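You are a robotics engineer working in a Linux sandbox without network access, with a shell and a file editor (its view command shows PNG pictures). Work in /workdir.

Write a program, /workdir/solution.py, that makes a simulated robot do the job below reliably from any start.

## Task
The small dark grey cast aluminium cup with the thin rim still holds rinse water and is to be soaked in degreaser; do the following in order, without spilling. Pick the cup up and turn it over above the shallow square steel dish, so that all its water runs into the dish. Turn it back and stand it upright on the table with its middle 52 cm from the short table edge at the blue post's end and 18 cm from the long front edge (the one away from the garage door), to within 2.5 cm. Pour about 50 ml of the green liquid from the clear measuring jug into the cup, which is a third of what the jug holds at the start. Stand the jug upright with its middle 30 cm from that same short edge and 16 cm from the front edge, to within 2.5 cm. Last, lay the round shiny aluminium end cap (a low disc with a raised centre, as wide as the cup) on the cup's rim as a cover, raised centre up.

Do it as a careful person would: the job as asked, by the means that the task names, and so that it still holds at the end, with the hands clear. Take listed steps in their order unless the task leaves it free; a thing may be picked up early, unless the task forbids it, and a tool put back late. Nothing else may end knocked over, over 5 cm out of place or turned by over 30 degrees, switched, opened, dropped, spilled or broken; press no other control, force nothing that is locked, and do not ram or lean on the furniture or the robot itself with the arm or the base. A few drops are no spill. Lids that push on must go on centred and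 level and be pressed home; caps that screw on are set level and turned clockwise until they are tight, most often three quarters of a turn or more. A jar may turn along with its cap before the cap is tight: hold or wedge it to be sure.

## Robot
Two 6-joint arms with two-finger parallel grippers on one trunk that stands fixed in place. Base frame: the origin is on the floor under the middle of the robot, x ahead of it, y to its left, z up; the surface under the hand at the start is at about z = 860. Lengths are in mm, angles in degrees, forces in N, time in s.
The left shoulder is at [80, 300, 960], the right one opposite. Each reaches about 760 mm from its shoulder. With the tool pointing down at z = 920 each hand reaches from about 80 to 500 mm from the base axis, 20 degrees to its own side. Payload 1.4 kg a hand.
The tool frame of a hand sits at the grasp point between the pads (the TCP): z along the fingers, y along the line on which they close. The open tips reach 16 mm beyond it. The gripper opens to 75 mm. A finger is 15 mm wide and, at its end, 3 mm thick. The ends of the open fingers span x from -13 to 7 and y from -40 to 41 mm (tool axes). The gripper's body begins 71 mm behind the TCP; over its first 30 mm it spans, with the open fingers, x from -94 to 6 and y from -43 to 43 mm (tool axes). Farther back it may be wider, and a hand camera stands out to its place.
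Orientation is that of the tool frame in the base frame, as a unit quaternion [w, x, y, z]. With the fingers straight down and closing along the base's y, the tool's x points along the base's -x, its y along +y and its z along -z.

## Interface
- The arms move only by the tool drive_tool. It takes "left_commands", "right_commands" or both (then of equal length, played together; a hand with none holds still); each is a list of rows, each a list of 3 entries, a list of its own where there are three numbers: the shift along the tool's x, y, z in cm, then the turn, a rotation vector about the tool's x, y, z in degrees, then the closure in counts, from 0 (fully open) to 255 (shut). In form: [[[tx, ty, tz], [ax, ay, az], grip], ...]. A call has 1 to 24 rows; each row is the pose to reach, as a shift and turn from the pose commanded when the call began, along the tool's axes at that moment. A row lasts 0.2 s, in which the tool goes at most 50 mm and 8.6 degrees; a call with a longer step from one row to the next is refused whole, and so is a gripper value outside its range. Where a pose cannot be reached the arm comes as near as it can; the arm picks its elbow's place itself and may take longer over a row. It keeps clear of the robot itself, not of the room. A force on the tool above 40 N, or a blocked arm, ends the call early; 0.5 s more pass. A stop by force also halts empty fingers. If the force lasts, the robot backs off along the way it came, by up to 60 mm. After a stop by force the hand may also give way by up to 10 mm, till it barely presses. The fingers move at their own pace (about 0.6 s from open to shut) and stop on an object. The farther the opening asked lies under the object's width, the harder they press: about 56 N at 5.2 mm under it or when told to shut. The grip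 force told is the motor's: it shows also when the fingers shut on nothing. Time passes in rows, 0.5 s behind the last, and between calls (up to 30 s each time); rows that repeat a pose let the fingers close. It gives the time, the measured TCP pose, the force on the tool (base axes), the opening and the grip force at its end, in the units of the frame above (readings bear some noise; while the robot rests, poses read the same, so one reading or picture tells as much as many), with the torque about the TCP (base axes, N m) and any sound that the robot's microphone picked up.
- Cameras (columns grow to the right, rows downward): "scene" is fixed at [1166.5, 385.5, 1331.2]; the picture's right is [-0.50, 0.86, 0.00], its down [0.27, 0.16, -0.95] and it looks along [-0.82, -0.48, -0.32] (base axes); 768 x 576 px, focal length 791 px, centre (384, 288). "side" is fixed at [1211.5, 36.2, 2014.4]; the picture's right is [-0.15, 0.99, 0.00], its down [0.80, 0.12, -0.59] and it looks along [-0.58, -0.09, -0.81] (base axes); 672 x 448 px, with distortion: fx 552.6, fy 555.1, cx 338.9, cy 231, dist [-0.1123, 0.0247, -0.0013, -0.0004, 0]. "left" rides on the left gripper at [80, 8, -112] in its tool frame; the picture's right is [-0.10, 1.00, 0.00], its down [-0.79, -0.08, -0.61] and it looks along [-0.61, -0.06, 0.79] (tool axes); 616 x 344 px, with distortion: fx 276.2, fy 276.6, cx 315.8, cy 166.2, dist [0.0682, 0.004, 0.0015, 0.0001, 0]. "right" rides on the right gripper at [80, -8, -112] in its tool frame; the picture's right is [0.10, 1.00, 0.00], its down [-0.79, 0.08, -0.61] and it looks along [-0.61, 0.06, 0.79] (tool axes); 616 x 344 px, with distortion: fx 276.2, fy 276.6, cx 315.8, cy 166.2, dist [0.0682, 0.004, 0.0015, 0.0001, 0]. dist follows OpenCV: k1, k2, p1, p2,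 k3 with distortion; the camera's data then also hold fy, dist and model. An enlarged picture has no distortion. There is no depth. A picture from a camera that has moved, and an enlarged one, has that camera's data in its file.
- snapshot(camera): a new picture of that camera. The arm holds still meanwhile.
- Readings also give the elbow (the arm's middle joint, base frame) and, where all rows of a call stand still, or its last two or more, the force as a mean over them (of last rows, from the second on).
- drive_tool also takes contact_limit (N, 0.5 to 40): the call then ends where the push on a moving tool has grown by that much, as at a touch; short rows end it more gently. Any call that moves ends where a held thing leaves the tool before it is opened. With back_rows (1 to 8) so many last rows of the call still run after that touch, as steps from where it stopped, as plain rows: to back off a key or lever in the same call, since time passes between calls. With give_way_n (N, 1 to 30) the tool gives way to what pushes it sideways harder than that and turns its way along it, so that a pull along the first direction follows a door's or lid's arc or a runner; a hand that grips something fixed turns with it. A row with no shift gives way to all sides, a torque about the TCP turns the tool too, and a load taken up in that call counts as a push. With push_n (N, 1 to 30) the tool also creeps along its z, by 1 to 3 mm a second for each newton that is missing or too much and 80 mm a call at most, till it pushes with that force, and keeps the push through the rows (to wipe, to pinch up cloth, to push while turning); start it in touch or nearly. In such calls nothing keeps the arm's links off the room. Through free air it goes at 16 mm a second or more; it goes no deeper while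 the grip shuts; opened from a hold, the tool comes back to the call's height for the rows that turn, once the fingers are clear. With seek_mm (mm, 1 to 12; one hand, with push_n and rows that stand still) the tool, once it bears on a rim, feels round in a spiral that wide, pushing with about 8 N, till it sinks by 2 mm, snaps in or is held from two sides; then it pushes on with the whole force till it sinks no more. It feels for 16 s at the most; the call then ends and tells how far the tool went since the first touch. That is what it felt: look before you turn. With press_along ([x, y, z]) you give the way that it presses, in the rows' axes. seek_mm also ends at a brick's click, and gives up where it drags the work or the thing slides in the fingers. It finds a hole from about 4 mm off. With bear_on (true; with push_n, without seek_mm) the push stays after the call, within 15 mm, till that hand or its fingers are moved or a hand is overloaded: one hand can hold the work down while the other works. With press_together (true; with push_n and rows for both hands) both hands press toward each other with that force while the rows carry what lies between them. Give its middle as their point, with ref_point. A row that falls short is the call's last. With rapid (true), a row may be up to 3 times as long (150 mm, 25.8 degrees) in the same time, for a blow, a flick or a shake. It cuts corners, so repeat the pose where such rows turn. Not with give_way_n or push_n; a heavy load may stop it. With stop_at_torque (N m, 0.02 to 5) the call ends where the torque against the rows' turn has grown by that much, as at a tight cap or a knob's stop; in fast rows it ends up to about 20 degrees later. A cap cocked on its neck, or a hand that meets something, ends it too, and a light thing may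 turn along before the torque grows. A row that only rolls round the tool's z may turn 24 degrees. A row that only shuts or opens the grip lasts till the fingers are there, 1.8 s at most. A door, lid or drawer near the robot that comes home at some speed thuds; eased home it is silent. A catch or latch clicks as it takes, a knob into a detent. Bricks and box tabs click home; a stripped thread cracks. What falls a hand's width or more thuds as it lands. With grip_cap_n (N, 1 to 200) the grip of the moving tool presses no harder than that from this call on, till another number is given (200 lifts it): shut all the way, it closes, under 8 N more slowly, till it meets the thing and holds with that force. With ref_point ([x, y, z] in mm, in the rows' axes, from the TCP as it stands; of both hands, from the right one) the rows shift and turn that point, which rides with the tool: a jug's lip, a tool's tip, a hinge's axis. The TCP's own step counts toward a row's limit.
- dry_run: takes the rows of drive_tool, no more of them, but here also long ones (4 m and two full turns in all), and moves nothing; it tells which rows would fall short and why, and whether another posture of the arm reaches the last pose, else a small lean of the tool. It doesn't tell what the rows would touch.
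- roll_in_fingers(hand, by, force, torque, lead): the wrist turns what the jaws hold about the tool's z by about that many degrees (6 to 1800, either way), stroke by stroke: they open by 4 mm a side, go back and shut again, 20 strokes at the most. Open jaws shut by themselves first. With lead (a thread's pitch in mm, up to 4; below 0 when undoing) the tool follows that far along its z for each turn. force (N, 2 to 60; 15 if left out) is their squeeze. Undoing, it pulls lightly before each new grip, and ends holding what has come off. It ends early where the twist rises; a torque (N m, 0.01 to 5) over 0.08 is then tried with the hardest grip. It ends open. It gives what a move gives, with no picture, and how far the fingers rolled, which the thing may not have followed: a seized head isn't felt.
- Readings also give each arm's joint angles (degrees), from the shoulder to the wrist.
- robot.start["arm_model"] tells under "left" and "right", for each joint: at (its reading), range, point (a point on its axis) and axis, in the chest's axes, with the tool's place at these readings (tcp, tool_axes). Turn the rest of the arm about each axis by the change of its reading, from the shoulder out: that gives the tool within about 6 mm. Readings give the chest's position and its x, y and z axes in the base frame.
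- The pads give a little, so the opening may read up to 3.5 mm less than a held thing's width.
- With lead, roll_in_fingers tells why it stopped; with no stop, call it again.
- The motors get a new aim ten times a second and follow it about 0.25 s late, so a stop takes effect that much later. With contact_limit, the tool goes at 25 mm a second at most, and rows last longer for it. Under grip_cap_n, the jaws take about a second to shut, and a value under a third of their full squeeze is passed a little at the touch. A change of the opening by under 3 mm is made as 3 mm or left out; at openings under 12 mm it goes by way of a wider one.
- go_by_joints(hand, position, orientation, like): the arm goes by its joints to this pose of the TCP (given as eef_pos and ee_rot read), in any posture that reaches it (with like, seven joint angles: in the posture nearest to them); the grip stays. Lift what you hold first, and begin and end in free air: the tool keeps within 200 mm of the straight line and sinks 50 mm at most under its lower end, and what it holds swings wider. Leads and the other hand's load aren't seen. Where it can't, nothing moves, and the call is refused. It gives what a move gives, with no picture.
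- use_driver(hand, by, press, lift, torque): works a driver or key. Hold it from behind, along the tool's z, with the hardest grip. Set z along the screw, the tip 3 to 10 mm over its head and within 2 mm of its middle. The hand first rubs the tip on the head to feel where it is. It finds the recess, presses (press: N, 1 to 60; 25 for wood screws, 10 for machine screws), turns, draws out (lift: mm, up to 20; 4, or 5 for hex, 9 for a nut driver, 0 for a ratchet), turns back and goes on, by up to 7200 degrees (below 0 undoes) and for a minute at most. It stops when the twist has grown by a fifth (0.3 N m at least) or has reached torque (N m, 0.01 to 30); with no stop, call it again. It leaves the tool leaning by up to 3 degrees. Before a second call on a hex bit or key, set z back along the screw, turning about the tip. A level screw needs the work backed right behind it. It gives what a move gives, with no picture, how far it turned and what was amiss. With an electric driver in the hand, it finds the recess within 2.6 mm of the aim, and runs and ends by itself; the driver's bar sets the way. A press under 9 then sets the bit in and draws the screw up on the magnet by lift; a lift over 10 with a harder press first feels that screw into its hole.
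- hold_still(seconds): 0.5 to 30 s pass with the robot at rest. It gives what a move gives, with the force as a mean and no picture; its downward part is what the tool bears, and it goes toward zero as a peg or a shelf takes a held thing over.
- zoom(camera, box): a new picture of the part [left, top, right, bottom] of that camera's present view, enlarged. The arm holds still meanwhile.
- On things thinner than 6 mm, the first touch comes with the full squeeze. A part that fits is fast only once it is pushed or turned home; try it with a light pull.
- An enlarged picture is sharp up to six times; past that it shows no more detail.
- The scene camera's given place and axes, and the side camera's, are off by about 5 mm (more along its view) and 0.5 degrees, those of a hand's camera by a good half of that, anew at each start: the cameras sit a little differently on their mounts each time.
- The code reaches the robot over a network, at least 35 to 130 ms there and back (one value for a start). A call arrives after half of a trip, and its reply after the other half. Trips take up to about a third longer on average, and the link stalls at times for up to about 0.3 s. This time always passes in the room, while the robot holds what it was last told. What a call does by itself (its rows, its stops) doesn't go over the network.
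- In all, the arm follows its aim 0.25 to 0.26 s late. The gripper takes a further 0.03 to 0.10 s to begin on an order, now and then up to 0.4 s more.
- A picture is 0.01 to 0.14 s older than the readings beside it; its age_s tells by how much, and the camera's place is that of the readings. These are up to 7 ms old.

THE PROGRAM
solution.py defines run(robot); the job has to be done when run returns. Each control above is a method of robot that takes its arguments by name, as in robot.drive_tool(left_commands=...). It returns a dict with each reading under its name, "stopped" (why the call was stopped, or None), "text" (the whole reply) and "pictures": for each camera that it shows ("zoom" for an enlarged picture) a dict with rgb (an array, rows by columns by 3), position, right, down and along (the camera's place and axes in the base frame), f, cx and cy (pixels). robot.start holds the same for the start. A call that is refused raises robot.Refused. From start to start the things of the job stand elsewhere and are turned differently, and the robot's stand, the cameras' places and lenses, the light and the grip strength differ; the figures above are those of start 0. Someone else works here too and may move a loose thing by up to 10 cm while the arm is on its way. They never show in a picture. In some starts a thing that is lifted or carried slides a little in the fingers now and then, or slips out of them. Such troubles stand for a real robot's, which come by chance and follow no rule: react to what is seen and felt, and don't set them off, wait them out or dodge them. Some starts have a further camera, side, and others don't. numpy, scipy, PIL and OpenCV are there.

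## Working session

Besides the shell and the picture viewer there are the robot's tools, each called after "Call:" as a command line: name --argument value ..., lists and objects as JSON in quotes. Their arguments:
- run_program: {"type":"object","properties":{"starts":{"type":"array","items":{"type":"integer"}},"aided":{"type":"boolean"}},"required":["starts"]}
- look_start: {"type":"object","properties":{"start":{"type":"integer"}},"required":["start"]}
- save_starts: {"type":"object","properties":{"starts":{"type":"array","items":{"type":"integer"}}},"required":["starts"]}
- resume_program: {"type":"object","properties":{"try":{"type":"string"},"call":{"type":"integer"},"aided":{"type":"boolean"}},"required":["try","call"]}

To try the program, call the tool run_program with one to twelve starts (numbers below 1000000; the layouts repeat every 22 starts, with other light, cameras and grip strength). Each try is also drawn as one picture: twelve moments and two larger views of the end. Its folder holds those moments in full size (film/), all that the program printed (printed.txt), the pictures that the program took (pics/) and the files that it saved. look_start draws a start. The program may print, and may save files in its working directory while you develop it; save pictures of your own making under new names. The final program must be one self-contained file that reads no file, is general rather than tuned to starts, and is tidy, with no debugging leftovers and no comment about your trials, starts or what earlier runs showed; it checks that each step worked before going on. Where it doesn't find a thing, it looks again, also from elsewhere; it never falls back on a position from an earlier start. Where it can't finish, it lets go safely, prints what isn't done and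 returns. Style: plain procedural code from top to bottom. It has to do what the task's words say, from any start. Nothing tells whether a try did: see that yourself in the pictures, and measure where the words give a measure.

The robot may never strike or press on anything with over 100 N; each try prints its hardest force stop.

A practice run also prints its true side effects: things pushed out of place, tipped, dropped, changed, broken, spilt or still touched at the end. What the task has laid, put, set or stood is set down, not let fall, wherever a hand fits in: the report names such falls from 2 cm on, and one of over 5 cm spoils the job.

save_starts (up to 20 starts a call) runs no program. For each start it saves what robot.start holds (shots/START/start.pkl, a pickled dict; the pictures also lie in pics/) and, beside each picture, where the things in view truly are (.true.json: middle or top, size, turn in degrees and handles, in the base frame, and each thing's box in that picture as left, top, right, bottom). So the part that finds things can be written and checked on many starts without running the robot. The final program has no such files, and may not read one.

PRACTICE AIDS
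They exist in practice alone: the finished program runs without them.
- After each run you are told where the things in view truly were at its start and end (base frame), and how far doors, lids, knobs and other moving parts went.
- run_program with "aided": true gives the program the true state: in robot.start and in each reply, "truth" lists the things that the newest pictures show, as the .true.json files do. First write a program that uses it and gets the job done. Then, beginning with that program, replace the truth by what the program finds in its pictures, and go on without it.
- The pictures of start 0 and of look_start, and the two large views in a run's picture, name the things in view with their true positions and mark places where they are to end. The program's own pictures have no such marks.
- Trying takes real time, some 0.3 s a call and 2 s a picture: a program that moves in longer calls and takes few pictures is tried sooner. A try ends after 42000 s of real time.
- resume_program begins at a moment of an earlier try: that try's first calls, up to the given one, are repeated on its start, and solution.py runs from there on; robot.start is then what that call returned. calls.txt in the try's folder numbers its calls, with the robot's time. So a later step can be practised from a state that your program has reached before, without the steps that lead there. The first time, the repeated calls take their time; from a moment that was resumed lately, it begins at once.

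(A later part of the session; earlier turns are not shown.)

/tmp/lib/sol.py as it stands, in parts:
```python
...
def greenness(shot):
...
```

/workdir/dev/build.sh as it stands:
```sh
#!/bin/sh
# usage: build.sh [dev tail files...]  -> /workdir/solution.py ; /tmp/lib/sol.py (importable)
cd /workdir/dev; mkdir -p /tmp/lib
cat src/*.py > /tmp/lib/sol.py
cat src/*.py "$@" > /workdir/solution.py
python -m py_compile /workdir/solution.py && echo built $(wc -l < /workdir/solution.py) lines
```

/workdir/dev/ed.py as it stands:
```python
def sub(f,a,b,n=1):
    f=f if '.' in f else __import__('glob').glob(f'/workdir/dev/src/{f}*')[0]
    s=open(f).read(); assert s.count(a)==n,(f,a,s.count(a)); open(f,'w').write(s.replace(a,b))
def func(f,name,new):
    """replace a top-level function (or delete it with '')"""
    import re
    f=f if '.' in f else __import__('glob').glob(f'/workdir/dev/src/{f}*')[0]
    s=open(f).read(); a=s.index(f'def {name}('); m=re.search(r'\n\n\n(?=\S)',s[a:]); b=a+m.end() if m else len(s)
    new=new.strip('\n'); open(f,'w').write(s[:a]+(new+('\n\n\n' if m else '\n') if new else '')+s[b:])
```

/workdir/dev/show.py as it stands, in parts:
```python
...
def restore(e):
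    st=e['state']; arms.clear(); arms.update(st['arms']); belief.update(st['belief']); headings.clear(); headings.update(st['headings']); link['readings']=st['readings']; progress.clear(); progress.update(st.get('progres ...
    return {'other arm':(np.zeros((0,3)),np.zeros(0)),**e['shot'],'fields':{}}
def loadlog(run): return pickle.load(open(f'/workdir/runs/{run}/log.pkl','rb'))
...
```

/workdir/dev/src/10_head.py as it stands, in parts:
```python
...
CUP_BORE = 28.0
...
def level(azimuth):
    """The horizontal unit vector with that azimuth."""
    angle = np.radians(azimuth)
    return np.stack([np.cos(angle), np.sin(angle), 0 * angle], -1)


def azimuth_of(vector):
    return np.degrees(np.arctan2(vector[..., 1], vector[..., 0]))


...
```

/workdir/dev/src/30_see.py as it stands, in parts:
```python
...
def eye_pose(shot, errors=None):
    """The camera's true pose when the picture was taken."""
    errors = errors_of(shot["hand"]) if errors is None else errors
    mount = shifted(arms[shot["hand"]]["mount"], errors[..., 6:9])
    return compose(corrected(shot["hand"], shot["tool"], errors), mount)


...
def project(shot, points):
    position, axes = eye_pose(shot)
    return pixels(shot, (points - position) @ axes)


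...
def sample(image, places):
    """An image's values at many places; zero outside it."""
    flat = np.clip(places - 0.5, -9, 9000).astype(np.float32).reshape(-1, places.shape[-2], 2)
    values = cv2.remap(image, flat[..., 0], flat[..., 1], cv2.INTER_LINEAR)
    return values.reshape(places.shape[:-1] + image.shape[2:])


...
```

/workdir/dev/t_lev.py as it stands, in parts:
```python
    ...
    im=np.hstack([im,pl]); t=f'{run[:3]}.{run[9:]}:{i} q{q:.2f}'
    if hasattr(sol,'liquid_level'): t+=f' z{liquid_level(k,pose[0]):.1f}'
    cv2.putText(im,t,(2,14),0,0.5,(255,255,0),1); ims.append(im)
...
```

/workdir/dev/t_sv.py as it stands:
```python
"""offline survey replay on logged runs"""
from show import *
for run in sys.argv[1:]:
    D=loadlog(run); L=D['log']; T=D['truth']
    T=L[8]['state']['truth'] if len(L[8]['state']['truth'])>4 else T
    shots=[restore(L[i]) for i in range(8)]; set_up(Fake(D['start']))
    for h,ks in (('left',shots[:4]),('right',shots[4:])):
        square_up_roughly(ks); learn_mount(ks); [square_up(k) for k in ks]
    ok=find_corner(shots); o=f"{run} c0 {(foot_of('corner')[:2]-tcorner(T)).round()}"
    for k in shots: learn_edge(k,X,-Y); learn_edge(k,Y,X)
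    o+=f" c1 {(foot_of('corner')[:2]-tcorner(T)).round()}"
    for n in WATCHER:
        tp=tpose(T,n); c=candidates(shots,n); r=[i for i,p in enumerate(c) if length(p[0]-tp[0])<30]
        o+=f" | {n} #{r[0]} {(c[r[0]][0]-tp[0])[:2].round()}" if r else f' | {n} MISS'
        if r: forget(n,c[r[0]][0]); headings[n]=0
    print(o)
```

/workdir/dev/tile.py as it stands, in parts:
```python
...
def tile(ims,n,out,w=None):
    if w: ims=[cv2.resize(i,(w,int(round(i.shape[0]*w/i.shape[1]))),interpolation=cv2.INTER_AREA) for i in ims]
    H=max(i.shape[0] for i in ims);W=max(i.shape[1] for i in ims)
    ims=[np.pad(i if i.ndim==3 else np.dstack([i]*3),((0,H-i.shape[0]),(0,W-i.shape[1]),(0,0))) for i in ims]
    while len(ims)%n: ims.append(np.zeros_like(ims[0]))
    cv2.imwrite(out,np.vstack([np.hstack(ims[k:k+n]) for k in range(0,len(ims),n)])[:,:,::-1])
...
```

```bash
cd /workdir/dev; cat off.py; ls ../runs; ls ../shots | head -50; cat t_jl.py; diff <(sed -n '/def greenness/,/^$/p' /tmp/src_012/40_find.py) <(sed -n '/def greenness/,/^$/p' src/40_find.py)
```

```text
"""offline helpers: replay logged pictures through the solution's perception"""
import sys,pickle,time; sys.path[:0]=['/tmp/lib','/workdir/dev']
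import sol; from sol import *
from tile import tile
np.set_printoptions(suppress=True,linewidth=200,precision=2)
NAMES=dict(cup='cast filter bowl',dish='square weighing dish',jug='measuring jug',cap='round bearing end cap',tab='table front strip')
class Fake:
    def __init__(s,start): s.start=start
def tpose(T,n):
    t=T[NAMES[n]]; p=np.array(t['centre'],float); p[2]=860; yaw=t['yaw']+(180 if n=='jug' else 0)
    if n=='jug': p+=15*level(float(yaw))
    return p,about(Z,yaw)
def tcorner(T): t=T[NAMES['tab']]['top']; return np.array([t[0]-135,t[1]+790])
def old(run,s):
    D=pickle.load(open(f'/workdir/runs/{run}_start{s}/log.pkl','rb')); set_up(Fake(D['start'])); out=[]
    for l in D['log']:
        if l['cam'] in HANDS:
            h=l['cam']; out.append(dict(l['pic'],hand=h,tool=compose(camera_pose(l['pic']),inverse(arms[h]['mount'])),opening=l['read'][h+'_opening'],fields={},**{'other arm':(np.zeros((0,3)),np.zeros(0))},tag=l['tag'],box=l['box']))
    return D,out
def drawn(shot,items,scale=1,mask=False):
    im=shot['rgb'].copy()
    if mask: im[open_view(shot)<0.5,2]=160
    im=cv2.resize(im,None,fx=scale,fy=scale,interpolation=cv2.INTER_CUBIC)
    for shape,pose in items:
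        L=shape(compose(inverse(pose),eye_pose(shot))[0])
        for u,v in project(shot,pose[0]+L[:,:3]@pose[1].T)*scale:
            if abs(u)<1e4 and abs(v)<1e4: cv2.circle(im,(int(u),int(v)),1,(255,0,0),-1)
    return im
003_start0
004_start0
004_start1
004_start5
005_start0
005_start11
005_start16
005_start18
005_start2
005_start3
005_start6
005_start8
006_start2
007_start16
007_start21
007_start4
008_start16
008_start21
008_start6
009_start2
010_start2
011_start13
011_start3
012_start0
012_start3
012_start6
013_start0
013_start1
013_start12
013_start16
013_start6
013_start7
014_start7
0
1
10
11
12
13
14
15
16
17
18
19
2
20
21
22
23
24
25
26
27
28
29
3
30
31
32
33
34
35
36
37
38
39
4
5
6
7
8
9
from show import *
ims=[]; cache={}
for a in sys.argv[1:]:
    run,i=a.split(':'); L=cache.setdefault(run,None) or loadlog(run)['log']; cache[run]=L
    e=L[int(i)]; k=restore(e); f=e['fits'][-1]; pose=compose(eye_pose(k),f[1])
    near=azimuth_of(eye_pose(k)[0]-pose[0]); zs=np.arange(-5,45,0.125); A=near+np.arange(-180,181,1.0)
    W=sample(k['rgb'].astype(np.float32),project(k,pose[0]+0.987*((48.3+0.0685*zs[:,None,None])*level(A)+zs[:,None,None]*Z)))
    im=cv2.resize(np.clip(W,0,255).astype(np.uint8)[::-1],(900,400))
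    for z in range(0,41,5): cv2.line(im,(0,(45-z)*8),(20,(45-z)*8),(255,0,0),1); cv2.line(im,(440,(45-z)*8),(460,(45-z)*8),(255,0,0),1); cv2.putText(im,str(z),(22,(45-z)*8+4),0,0.45,(255,0,0))
    cv2.putText(im,a,(100,14),0,0.5,(255,0,0),1); ims.append(im)
while len(ims)%2: ims.append(ims[0]*0)
cv2.imwrite('/tmp/a.png',np.vstack([np.hstack(ims[i:i+2]) for i in range(0,len(ims),2)])[...,::-1])
4c4,6
<         shot["fields"]["green"] = image @ np.float32([-0.7, 1, -0.3])
---
>         tint = image[..., 1:2] - image[..., ::2]
>         red, blue = np.moveaxis(tint - np.median(tint, axis=(0, 1)), -1, 0)
>         shot["fields"]["green"] = np.minimum(0.7 * red + 0.3 * blue, blue + 0.15)
```

View /workdir/start0/pics/000_scene.png

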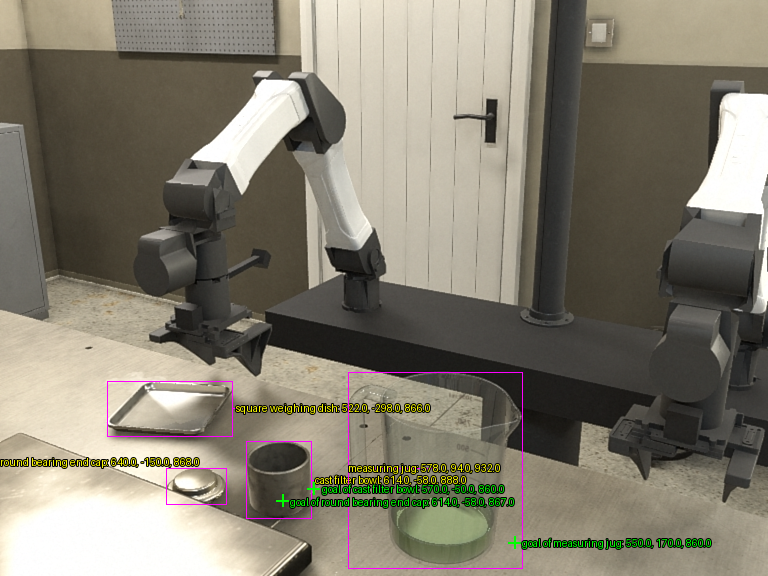

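```bash
cd /workdir/dev; ./build.sh; cat > /tmp/g.py <<'E'
import sys; sys.path.insert(0,'/workdir/dev')
from show import *
ims=[]
for run in ['013_start0','013_start1','013_start12','012_start3']:
    D=loadlog(run); L=D['log']
    for i in (0,1):
        k=restore(L[i]); g=greenness(k)
        ims.append(k['rgb'][::-1,::-1].copy()); ims.append(np.repeat(np.clip(128+g*400,0,255).astype(np.uint8)[::-1,::-1,None],3,2).copy())
tile(ims,4,'/tmp/a.png',400)
E
python /tmp/g.py
```

```text
built 1352 lines
```

View /tmp/a.png

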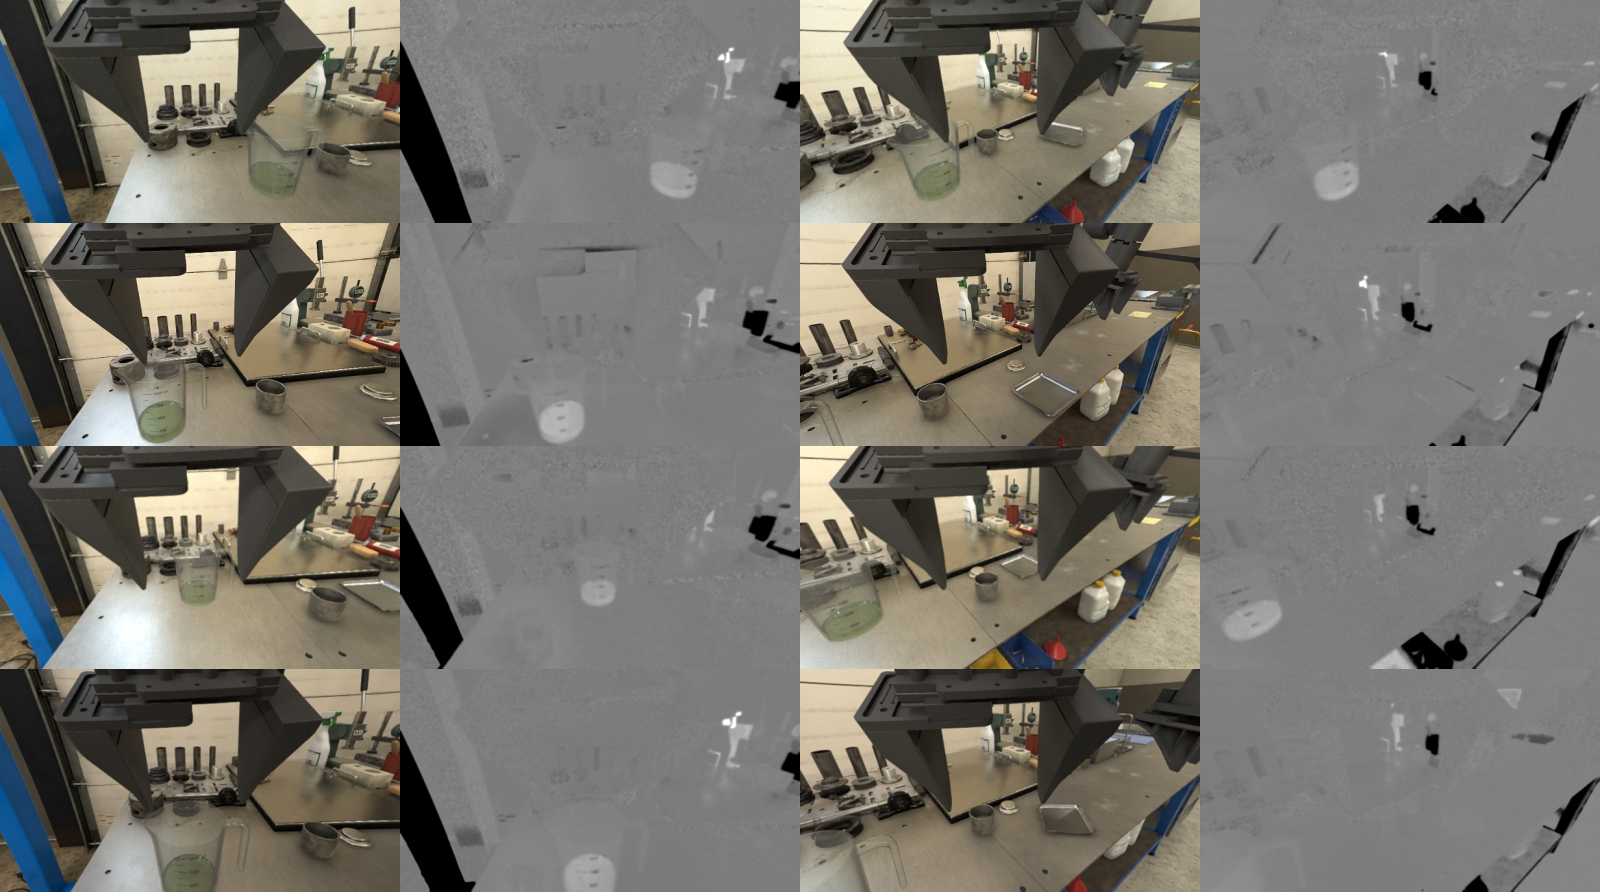

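```bash
cd /workdir/dev; python - <<'E'
from ed import *
sub('40','np.minimum(0.7 * red + 0.3 * blue, blue + 0.15)','np.clip(np.minimum(0.7 * red + 0.3 * blue, blue + 0.15), 0, 0.3)')
E
./build.sh; time python t_sv.py 013_start0 013_start1 013_start12 013_start16 013_start6 013_start7 012_start3 012_start0 012_start6; python show.py 013_start0 | tr ' ' '\n' | tail -45 | tr '\n' ' '
```

```text
built 1352 lines
013_start0 c0 [ 1. -7.] c1 [ 3. -6.] | jug #0 [10. -2.] | dish #0 [-11.   6.] | cup #0 [6. 1.] | cap #0 [ 4. -2.]
013_start1 c0 [-1. -8.] c1 [ 0. -8.] | jug #0 [10. -3.] | dish #0 [-7.  1.] | cup #0 [2. 0.] | cap #0 [ 4. -4.]
013_start12 c0 [ 2. -7.] c1 [ 2. -8.] | jug #0 [ 3. -3.] | dish #0 [-7. -4.] | cup #0 [ 4. -0.] | cap #0 [ 3. -1.]
013_start16 c0 [ 5. -6.] c1 [ 6. -5.] | jug #0 [ 9. -5.] | dish #0 [-3.  1.] | cup #0 [ 6. -2.] | cap #0 [ 9. -1.]
013_start6 c0 [  3. -11.] c1 [ 3. -6.] | jug #0 [ 7. -4.] | dish #0 [-2. -3.] | cup #0 [ 5. -1.] | cap #0 [4. 1.]
013_start7 c0 [ 5. -2.] c1 [ 5. -7.] | jug #0 [ 8. -5.] | dish #0 [-0. -1.] | cup #0 [9. 0.] | cap #0 [6. 1.]
012_start3 c0 [ 3. -6.] c1 [ 4. -5.] | jug #0 [9. 3.] | dish #0 [-3.  2.] | cup #0 [ 5. -2.] | cap #0 [ 5. -1.]
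012_start0 c0 [ 2. -6.] c1 [ 4. -5.] | jug #0 [11. -1.] | dish #0 [-10.   7.] | cup #0 [6. 1.] | cap #0 [ 5. -1.]
012_start6 c0 [  2. -12.] c1 [ 2. -7.] | jug #0 [ 6. -5.] | dish #0 [-3. -4.] | cup #0 [ 4. -1.] | cap #0 [3. 1.]
0:survey/tour/shoot 1:survey/tour/shoot 2:survey/tour/shoot 3:survey/tour/shoot 4:survey/tour/shoot 5:survey/tour/shoot 6:survey/tour/shoot 7:survey/tour/shoot 8:sight/look/shoot 9:sight/enlarge/shoot 
real	0m46.282s
user	0m48.533s
sys	0m2.775s
```

```bash
cd /workdir/dev; cat x6.py; cat /tmp/p.py; python show.py 014_start7; echo; python show.py 013_start7 | tr ' ' '\n' | tail -n +50 | tr '\n' ' '; echo; for r in 013_start0 013_start1 013_start6 013_start12 012_start0 012_start3 012_start6; do echo $r $(python show.py $r | tr ' ' '\n' | grep -E 'pour|run/enl' | cut -d: -f1 | tr '\n' ' '); done
```

```text
def run(robot):
    revive(robot,'013_start7',64); R=link['robot']
    try:
        way=plan_pouring('left',[arms['left']['way']['direction']]); shot=look('right'); P=hull_points('cup',pose_of('cup'))
        take_up_slack('left',0.5); tip('left',way,PRE,0.1); status('left','pre')
        take_up_slack('left',0.5); tip('left',way,TOP,PACE); status('left','top')
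        for i in range(N):
            extra('scene',foot_of('cup')+60*Z,90,'pour'); enlarge(shot,P,6); say('t'); time.sleep(WAIT)
        tip('left',way,55,0.5); status('left','back'); R.hold_still(seconds=2); enlarge(shot,P,6)
        right_again('left'); enlarge(shot,P,6); enlarge(shot,P,110); extra('scene',foot_of('cup')+30*Z,170,'end')
    except Trouble as e: say('TROUBLE',e); print(e)
    finally: dump()
import time
PRE=62; TOP=75; PACE=0.3; N=6; WAIT=0.3
0:run/look/shoot 1:pourscene 2:run/enlarge/shoot 3:pourscene 4:run/enlarge/shoot 5:pourscene 6:run/enlarge/shoot 7:pourscene 8:run/enlarge/shoot 9:pourscene 10:run/enlarge/shoot 11:pourscene 12:run/enlarge/shoot 13:run/enlarge/shoot 14:run/enlarge/shoot 15:run/enlarge/shoot 16:endscene

49:sight/enlarge/shoot 50:sight/look/shoot 51:sight/enlarge/shoot 52:sight/look/shoot 53:sight/enlarge/shoot 54:check_seat/look/shoot 55:check_seat/enlarge/shoot 56:check_seat/look/shoot 57:check_seat/enlarge/shoot 58:check_seat/look/shoot 59:check_seat/enlarge/shoot 60:check_seat/look/shoot 61:check_seat/enlarge/shoot 62:check_seat/look/shoot 63:check_seat/enlarge/shoot 64:pour/look/shoot 65:pour/enlarge/shoot 66:pour/enlarge/shoot 67:pour/enlarge/shoot 68:pour/enlarge/shoot 69:pour/enlarge/shoot 70:pourscene 71:pour/enlarge/shoot 72:pour/enlarge/shoot 73:pour/enlarge/shoot 74:pour/enlarge/shoot 75:pour/enlarge/shoot 76:pourscene 77:pour/enlarge/shoot 78:pour/enlarge/shoot 79:run/look/shoot 80:run/enlarge/shoot 81:check_seat/look/shoot 82:check_seat/enlarge/shoot 83:check_seat/look/shoot 84:check_seat/enlarge/shoot 85:sight/look/shoot 86:sight/enlarge/shoot 87:sight/look/shoot 88:sight/enlarge/shoot 89:sight/look/shoot 90:sight/enlarge/shoot 91:sight/look/shoot 92:sight/enlarge/shoot 93:sight/look/shoot 94:sight/enlarge/shoot 95:sight/look/shoot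 96:sight/enlarge/shoot 97:sight/look/shoot 98:sight/enlarge/shoot 99:sight/look/shoot 100:sight/enlarge/shoot 101:check_seat/look/shoot 102:check_seat/enlarge/shoot 103:check_seat/look/shoot 104:check_seat/enlarge/shoot 105:check_seat/look/shoot 106:check_seat/enlarge/shoot 107:sight/look/shoot 108:sight/enlarge/shoot 109:check_seat/look/shoot 110:check_seat/enlarge/shoot 111:sight/look/shoot 112:sight/enlarge/shoot 
013_start0
013_start1
013_start6
013_start12
012_start0
012_start3 32 35 38 41 44 79 80 81 82 83 84 85 86 87 88 89 90 91 92 95
012_start6 34 37 40 43
```

```bash
cd /workdir/dev; cat >> src/60_pour.py <<'E'


def liquid_level(shot, foot):
    """The height above the cup's foot at which the green ends on its far wall, or None."""
    heights = np.arange(9.0, 52, 0.5)
    sides = level(azimuth_of(foot - eye_pose(shot)[0]) + np.arange(-40.0, 41))
    image = np.log(cv2.GaussianBlur(shot["rgb"].astype(np.float32), (0, 0), 1) + 8)
    wall = sample(image, project(shot, foot + CUP_BORE * sides + heights[:, None, None] * Z))
    steps = np.convolve(np.median(wall @ [-1, 0.5, 0.5], axis=1), np.repeat([-1, 0, 1], [5, 1, 5]) / 5, "valid")
    peaks = (steps == maximum_filter(steps, 9)) & (steps > max(0.025, 0.5 * steps.max()))
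    return heights[5:-5][peaks][-1] if peaks.any() else None
E
sed -i "s/f' z{liquid_level(k,pose\[0\]):.1f}'/f' z{liquid_level(k,pose[0])}'/" t_lev.py
./build.sh; python t_lev.py 014_start7:{2,4,6,8,13,14} 013_start7:{65,71,73,75,78,80} 012_start3:{79,84,87,89,92,95} 013_start7:{53,86}
```

```text
built 1363 lines
```

View /tmp/a.png

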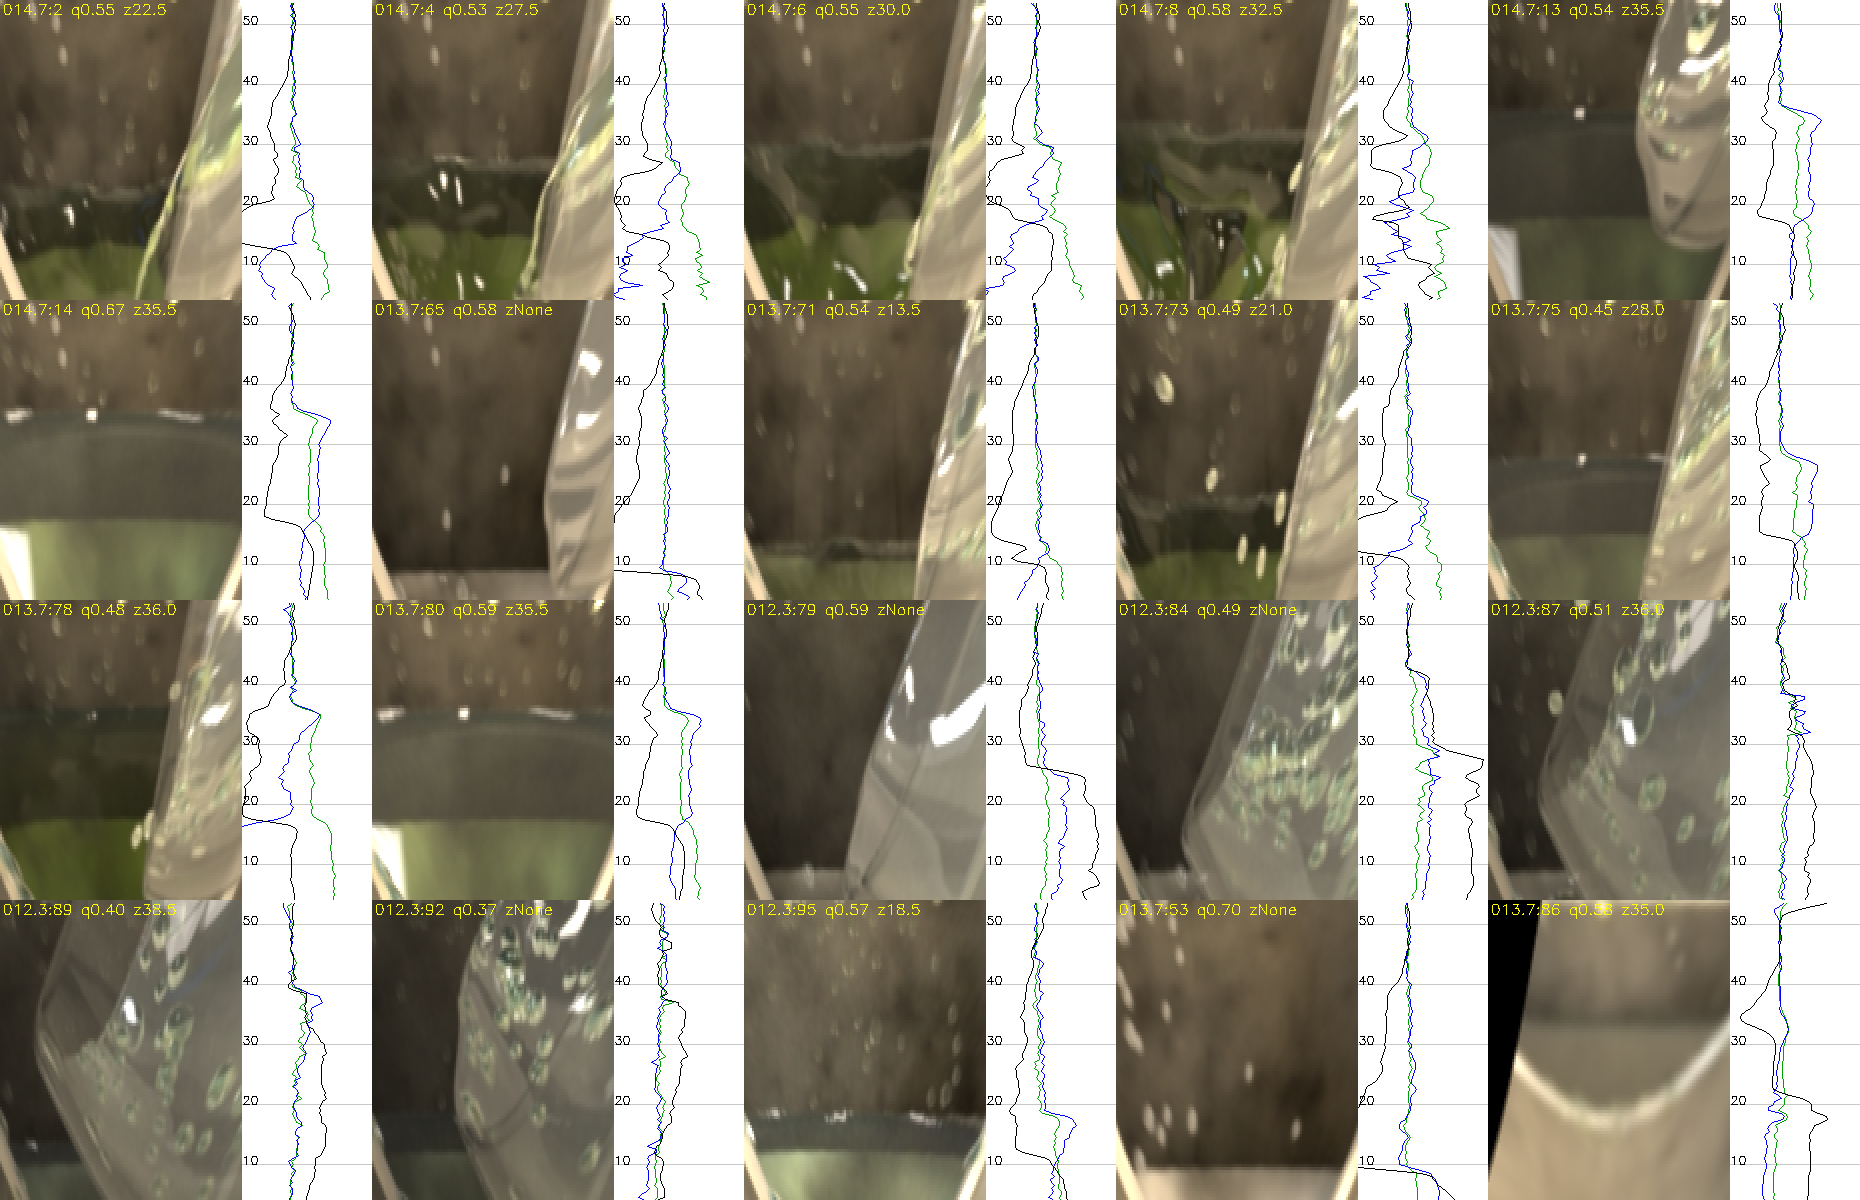

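```bash
cd /workdir/runs; cut -c1-330 014_start7/dev.txt; echo; grep -n -E 'tilt [0-9]|jug est' 013_start7/dev.txt | cut -c1-260 | sed -n 20,64p | cut -c1-210
```

```text
[188 299.3] pre left tcp [448.7, -20.8, 1046.9] err [0.0, 1.0, 2.6] [-0.0, -0.4, 0.1] slack [0.3, -1.0, -0.4, -3.2, -0.5, -0.3] F [3.3, -2.6, -0.7] T [0.04, 0.21, 0.06] open 9.40 55.60
[188 299.3]       jug est [437.4, -46.4, 924.8] tilt 61.74 truth {'centre': [478.0, -16.0, 973.0], 'yaw': -156.0, 'tilt': 63, 'foot_top_z': [859.0, 1088.0], 'handles': [[449.0, -27.0, 1048.0]]} est centre [484.3, -14.4, 972.3]
[189 302.0] top left tcp [469.3, -5.0, 1063.8] err [-3.9, 0.2, -2.0] [0.3, -0.4, -0.2] slack [0.2, -0.8, -0.3, -3.3, -0.5, -0.4] F [-3.8, 0.4, -4.2] T [0.06, -0.04, 0.07] open 9.40 54.70
[189 302.0]       jug est [435.6, -44.6, 949.8] tilt 74.50 truth {'centre': [485.0, -10.0, 986.0], 'yaw': -164.0, 'tilt': 76, 'foot_top_z': [880.0, 1093.0], 'handles': [[470.0, -12.0, 1065.0]]} est centre [490.3, -8.0, 983.7]
[191 302.0] t
[193 302.0] t
[195 302.0] t
[197 302.0] t
[199 302.0] t
[201 302.0] t
[202 307.7] back left tcp [441.7, -27.5, 1038.4] err [3.9, 1.6, -2.5] [-0.5, 0.1, 0.1] slack [0.2, -0.8, -0.3, -3.3, -0.5, -0.4] F [4.4, -1.6, -3.1] T [-0.03, 0.02, -0.07] open 9.40 54.90
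[202 307.7]       jug est [441.9, -45.6, 914.4] tilt 55.37 truth {'centre': [480.0, -16.0, 968.0], 'yaw': -154.0, 'tilt': 56, 'foot_top_z': [851.0, 1085.0], 'handles': [[444.0, -32.0, 1039.0]]} est centre [484.0, -16.6, 968.0]

40:[90 155.0]       cup est [451.3, -110.9, 897.3] tilt 46.92 truth {'centre': [461.0, -131.0, 916.0], 'yaw': 153.0, 'tilt': 45, 'foot_top_z': [866.0, 966.0]} est centre [459.6, -129.2, 916.0]
41:[91 159.4] tilt 0 right tcp [466.2, -134.9, 923.7] err [-0.9, 4.0, -1.1] [2.5, 1.6, 0.5] slack [-0.2, 0.4, -0.7, 0.4, 1.7, 0.0] F [0.6, 0.5, 1.2] T [0.05, 0.09, 0.0] open 61.40 53.80
42:[91 159.4]       cup est [464.3, -134.4, 885.9] tilt 3.02 truth {'centre': [466.0, -137.0, 913.0], 'yaw': 145.0, 'tilt': 1, 'foot_top_z': [884.0, 942.0]} est centre [465.1, -135.6, 913.4]
56:[159 263.8] tilt 0 left tcp [409.9, -71.4, 948.1] err [-0.1, 0.6, -0.9] [0.2, -0.0, 0.1] slack [0.0, -0.6, -0.6, -4.3, 0.2, 1.7] F [-1.1, 2.4, -2.8] T [-0.14, 0.29, 0.05] open 9.40 55.00
57:[159 263.8]       jug est [484.5, -13.5, 873.3] tilt 0.20 truth {'centre': [475.0, -24.0, 935.0], 'yaw': -142.0, 'tilt': 3, 'foot_top_z': [858.0, 1012.0], 'handles': [[411.0, -73.0, 945.0]]} est centre [472.
60:[162 269.2] tilt 35 left tcp [421.3, -64.4, 1014.1] err [0.7, 0.0, -11.6] [1.2, -0.7, -0.0] slack [0.0, -0.6, -0.6, -4.3, 0.2, 1.7] F [-2.5, 0.6, -4.6] T [-0.12, 0.07, 0.03] open 9.40 55.20
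61:[162 269.2]       jug est [449.9, -37.0, 893.5] tilt 33.72 truth {'centre': [468.0, -27.0, 962.0], 'yaw': -139.0, 'tilt': 33, 'foot_top_z': [850.0, 1073.0], 'handles': [[421.0, -69.0, 1011.0]]} est centre [4
64:[169 280.2] tilt 52 left tcp [440.1, -38.9, 1055.0] err [-0.5, 1.5, 13.1] [-0.4, -1.9, 0.2] slack [0.3, -1.9, -1.6, -3.4, -0.6, 0.1] F [-2.5, 1.5, -3.6] T [-0.02, 0.08, 0.07] open 9.40 54.90
65:[169 280.2]       jug est [443.2, -44.6, 928.8] tilt 50.63 truth {'centre': [477.0, -20.0, 987.0], 'yaw': -145.0, 'tilt': 51, 'foot_top_z': [873.0, 1100.0], 'handles': [[440.0, -45.0, 1054.0]]} est centre [4
68:[176 288.6] tilt 60 left tcp [449.2, -30.7, 1044.1] err [0.4, -0.5, -0.5] [0.2, -0.2, 0.4] slack [0.1, -0.7, -0.7, -3.1, -0.4, -0.3] F [-1.5, 1.3, -1.8] T [0.0, 0.05, 0.05] open 9.40 54.80
69:[176 288.6]       jug est [437.8, -47.2, 920.0] tilt 59.73 truth {'centre': [478.0, -19.0, 971.0], 'yaw': -148.0, 'tilt': 60, 'foot_top_z': [859.0, 1083.0], 'handles': [[449.0, -37.0, 1044.0]]} est centre [4
72:[179 291.6] tilt 60 left tcp [447.2, -25.6, 1045.4] err [0.9, -1.8, 2.4] [-0.0, -0.2, 0.6] slack [0.1, -0.7, -0.7, -3.1, -0.4, -0.3] F [-0.6, -1.4, -0.7] T [0.03, 0.08, 0.09] open 9.40 55.40
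73:[179 291.6]       jug est [438.4, -49.1, 923.0] tilt 59.86 truth {'centre': [478.0, -18.0, 973.0], 'yaw': -154.0, 'tilt': 61, 'foot_top_z': [858.0, 1088.0], 'handles': [[448.0, -32.0, 1046.0]]} est centre [4
77:[187 300.6] tilt 63 left tcp [450.1, -20.4, 1046.7] err [-0.3, 0.2, 2.1] [-0.1, -0.5, 0.1] slack [0.3, -1.0, -0.4, -3.2, -0.5, -0.3] F [-0.5, -1.3, -0.7] T [0.04, 0.1, 0.09] open 9.40 54.90
78:[187 300.6]       jug est [437.3, -47.3, 925.0] tilt 62.68 truth {'centre': [479.0, -17.0, 973.0], 'yaw': -157.0, 'tilt': 64, 'foot_top_z': [859.0, 1088.0], 'handles': [[451.0, -27.0, 1048.0]]} est centre [4
79:[190 305.4] tilt 65 left tcp [451.5, -17.9, 1043.4] err [-2.4, 0.4, -1.8] [0.2, -0.1, -0.1] slack [0.3, -0.8, -0.4, -3.0, -0.5, -0.3] F [-2.1, 0.0, -1.5] T [0.01, 0.08, 0.06] open 9.40 54.80
80:[190 305.4]       jug est [434.3, -46.5, 922.6] tilt 64.85 truth {'centre': [477.0, -15.0, 968.0], 'yaw': -157.0, 'tilt': 66, 'foot_top_z': [855.0, 1081.0], 'handles': [[452.0, -24.0, 1045.0]]} est centre [4
81:[193 309.5] tilt 66 left tcp [453.6, -16.4, 1046.3] err [-2.0, 0.6, -1.1] [-0.1, -0.1, -0.1] slack [0.3, -0.7, -0.7, -3.0, -0.5, -0.5] F [-3.6, 0.6, -3.1] T [0.04, 0.04, -0.01] open 9.40 55.20
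82:[193 309.5]       jug est [434.8, -46.8, 926.3] tilt 65.94 truth {'centre': [479.0, -15.0, 971.0], 'yaw': -158.0, 'tilt': 67, 'foot_top_z': [858.0, 1084.0], 'handles': [[455.0, -23.0, 1048.0]]} est centre [4
83:[196 313.6] tilt 67 left tcp [456.2, -15.0, 1048.5] err [-1.3, 0.8, -1.1] [0.2, -0.3, 0.1] slack [0.3, -0.6, -1.1, -2.7, -0.5, -0.5] F [-4.2, 0.9, -3.1] T [-0.02, 0.0, 0.04] open 9.40 55.70
84:[196 313.6]       jug est [436.1, -46.0, 928.9] tilt 66.63 truth {'centre': [481.0, -14.0, 973.0], 'yaw': -158.0, 'tilt': 68, 'foot_top_z': [861.0, 1085.0], 'handles': [[457.0, -22.0, 1050.0]]} est centre [4
85:[199 317.6] tilt 68 left tcp [458.4, -14.4, 1050.0] err [-1.0, 0.1, -1.8] [0.1, 0.3, -0.2] slack [0.3, -0.4, -1.3, -2.7, -0.5, -0.8] F [-5.5, 0.5, -2.5] T [0.0, 0.03, 0.05] open 9.40 55.30
86:[199 317.6]       jug est [435.1, -46.7, 931.2] tilt 68.21 truth {'centre': [481.0, -14.0, 974.0], 'yaw': -158.0, 'tilt': 69, 'foot_top_z': [863.0, 1085.0], 'handles': [[460.0, -21.0, 1051.0]]} est centre [4
87:[203 321.6] tilt 69 left tcp [460.9, -12.8, 1051.8] err [-0.3, 0.5, -2.1] [0.4, 0.3, 0.1] slack [0.3, -0.4, -1.4, -2.8, -0.4, -0.8] F [-4.2, 0.7, -2.4] T [0.06, 0.04, 0.04] open 9.40 55.30
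88:[203 321.6]       jug est [436.2, -45.7, 933.5] tilt 69.04 truth {'centre': [483.0, -13.0, 975.0], 'yaw': -158.0, 'tilt': 70, 'foot_top_z': [865.0, 1086.0], 'handles': [[462.0, -19.0, 1053.0]]} est centre [4
89:[206 325.5] tilt 70 left tcp [464.0, -12.0, 1058.6] err [0.8, 0.0, 2.6] [-0.0, -0.4, -0.1] slack [0.3, -0.4, -1.5, -3.1, -0.5, -1.0] F [-3.1, 0.1, -2.5] T [0.04, 0.04, 0.05] open 9.40 55.20
90:[206 325.5]       jug est [438.7, -46.8, 941.0] tilt 69.68 truth {'centre': [485.0, -14.0, 982.0], 'yaw': -161.0, 'tilt': 71, 'foot_top_z': [872.0, 1093.0], 'handles': [[465.0, -19.0, 1060.0]]} est centre [4
91:[209 329.5] tilt 71 left tcp [464.7, -10.9, 1059.5] err [-0.4, -0.2, 1.5] [0.0, -0.3, -0.0] slack [0.3, -0.4, -1.3, -3.3, -0.4, -1.1] F [-2.9, -0.4, -2.2] T [0.03, 0.07, 0.04] open 9.40 55.00
92:[209 329.5]       jug est [437.6, -46.8, 942.6] tilt 70.76 truth {'centre': [485.0, -13.0, 983.0], 'yaw': -161.0, 'tilt': 72, 'foot_top_z': [874.0, 1093.0], 'handles': [[466.0, -18.0, 1062.0]]} est centre [4
93:[212 333.6] tilt 72 left tcp [467.3, -9.9, 1062.1] err [0.2, -0.6, 2.0] [-0.2, -0.2, -0.1] slack [0.3, -0.3, -1.2, -3.5, -0.4, -1.2] F [-4.9, 1.5, -1.8] T [0.02, 0.05, 0.03] open 9.40 55.20
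94:[212 333.6]       jug est [438.4, -47.4, 946.1] tilt 71.91 truth {'centre': [486.0, -13.0, 985.0], 'yaw': -163.0, 'tilt': 73, 'foot_top_z': [876.0, 1094.0], 'handles': [[468.0, -16.0, 1064.0]]} est centre [4
95:[215 337.6] tilt 73 left tcp [468.4, -8.0, 1063.9] err [-0.7, 0.0, 1.9] [-0.3, -0.7, -0.1] slack [0.3, -0.3, -1.1, -3.3, -0.3, -1.1] F [-3.7, 1.1, -2.1] T [0.03, 0.07, 0.04] open 9.40 54.60
96:[215 337.6]       jug est [438.8, -46.7, 948.5] tilt 72.54 truth {'centre': [487.0, -12.0, 987.0], 'yaw': -164.0, 'tilt': 74, 'foot_top_z': [879.0, 1096.0], 'handles': [[470.0, -15.0, 1066.0]]} est centre [4
97:[219 341.8] tilt 74 left tcp [471.0, -6.4, 1063.5] err [-0.2, 0.2, -0.4] [0.0, -0.0, 0.1] slack [0.3, -0.2, -1.1, -2.9, -0.3, -1.1] F [-5.0, 0.8, -2.1] T [0.04, 0.0, 0.07] open 9.40 55.10
98:[219 341.8]       jug est [438.4, -45.8, 949.1] tilt 73.98 truth {'centre': [487.0, -11.0, 987.0], 'yaw': -163.0, 'tilt': 75, 'foot_top_z': [879.0, 1094.0], 'handles': [[472.0, -13.0, 1066.0]]} est centre [4
99:[222 345.4] tilt 74.5 left tcp [472.3, -5.6, 1067.5] err [0.1, 0.4, 2.7] [-0.2, -0.2, -0.3] slack [0.3, -0.2, -1.3, -2.9, -0.4, -1.2] F [-2.9, -0.9, -0.4] T [0.06, 0.09, 0.01] open 9.40 54.80
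100:[222 345.4]       jug est [439.0, -45.7, 953.6] tilt 74.43 truth {'centre': [488.0, -11.0, 990.0], 'yaw': -165.0, 'tilt': 75, 'foot_top_z': [883.0, 1097.0], 'handles': [[473.0, -12.0, 1070.0]]} est centre [
101:[225 351.9] tilt 45 left tcp [432.8, -38.0, 1034.1] err [7.3, -0.5, -1.4] [-0.7, 0.9, 0.6] slack [0.3, -0.2, -1.3, -2.9, -0.4, -1.2] F [4.0, -0.9, -2.4] T [-0.1, 0.07, -0.02] open 9.40 54.90
102:[225 351.9]       jug est [449.2, -44.2, 910.1] tilt 46.15 truth {'centre': [479.0, -19.0, 970.0], 'yaw': -152.0, 'tilt': 47, 'foot_top_z': [854.0, 1087.0], 'handles': [[435.0, -42.0, 1034.0]]} est centre [
103:[226 356.3] tilt 0 left tcp [400.4, -55.9, 956.3] err [2.0, -0.1, 3.6] [-1.3, 2.0, 0.8] slack [0.3, -0.2, -1.3, -2.9, -0.4, -1.2] F [0.7, 0.9, 0.3] T [-0.07, 0.22, -0.02] open 9.40 54.90
104:[226 356.3]       jug est [484.8, -14.4, 873.7] tilt 2.40 truth {'centre': [472.0, -19.0, 943.0], 'yaw': -150.0, 'tilt': 3, 'foot_top_z': [865.0, 1020.0], 'handles': [[402.0, -58.0, 954.0]]} est centre [475
```

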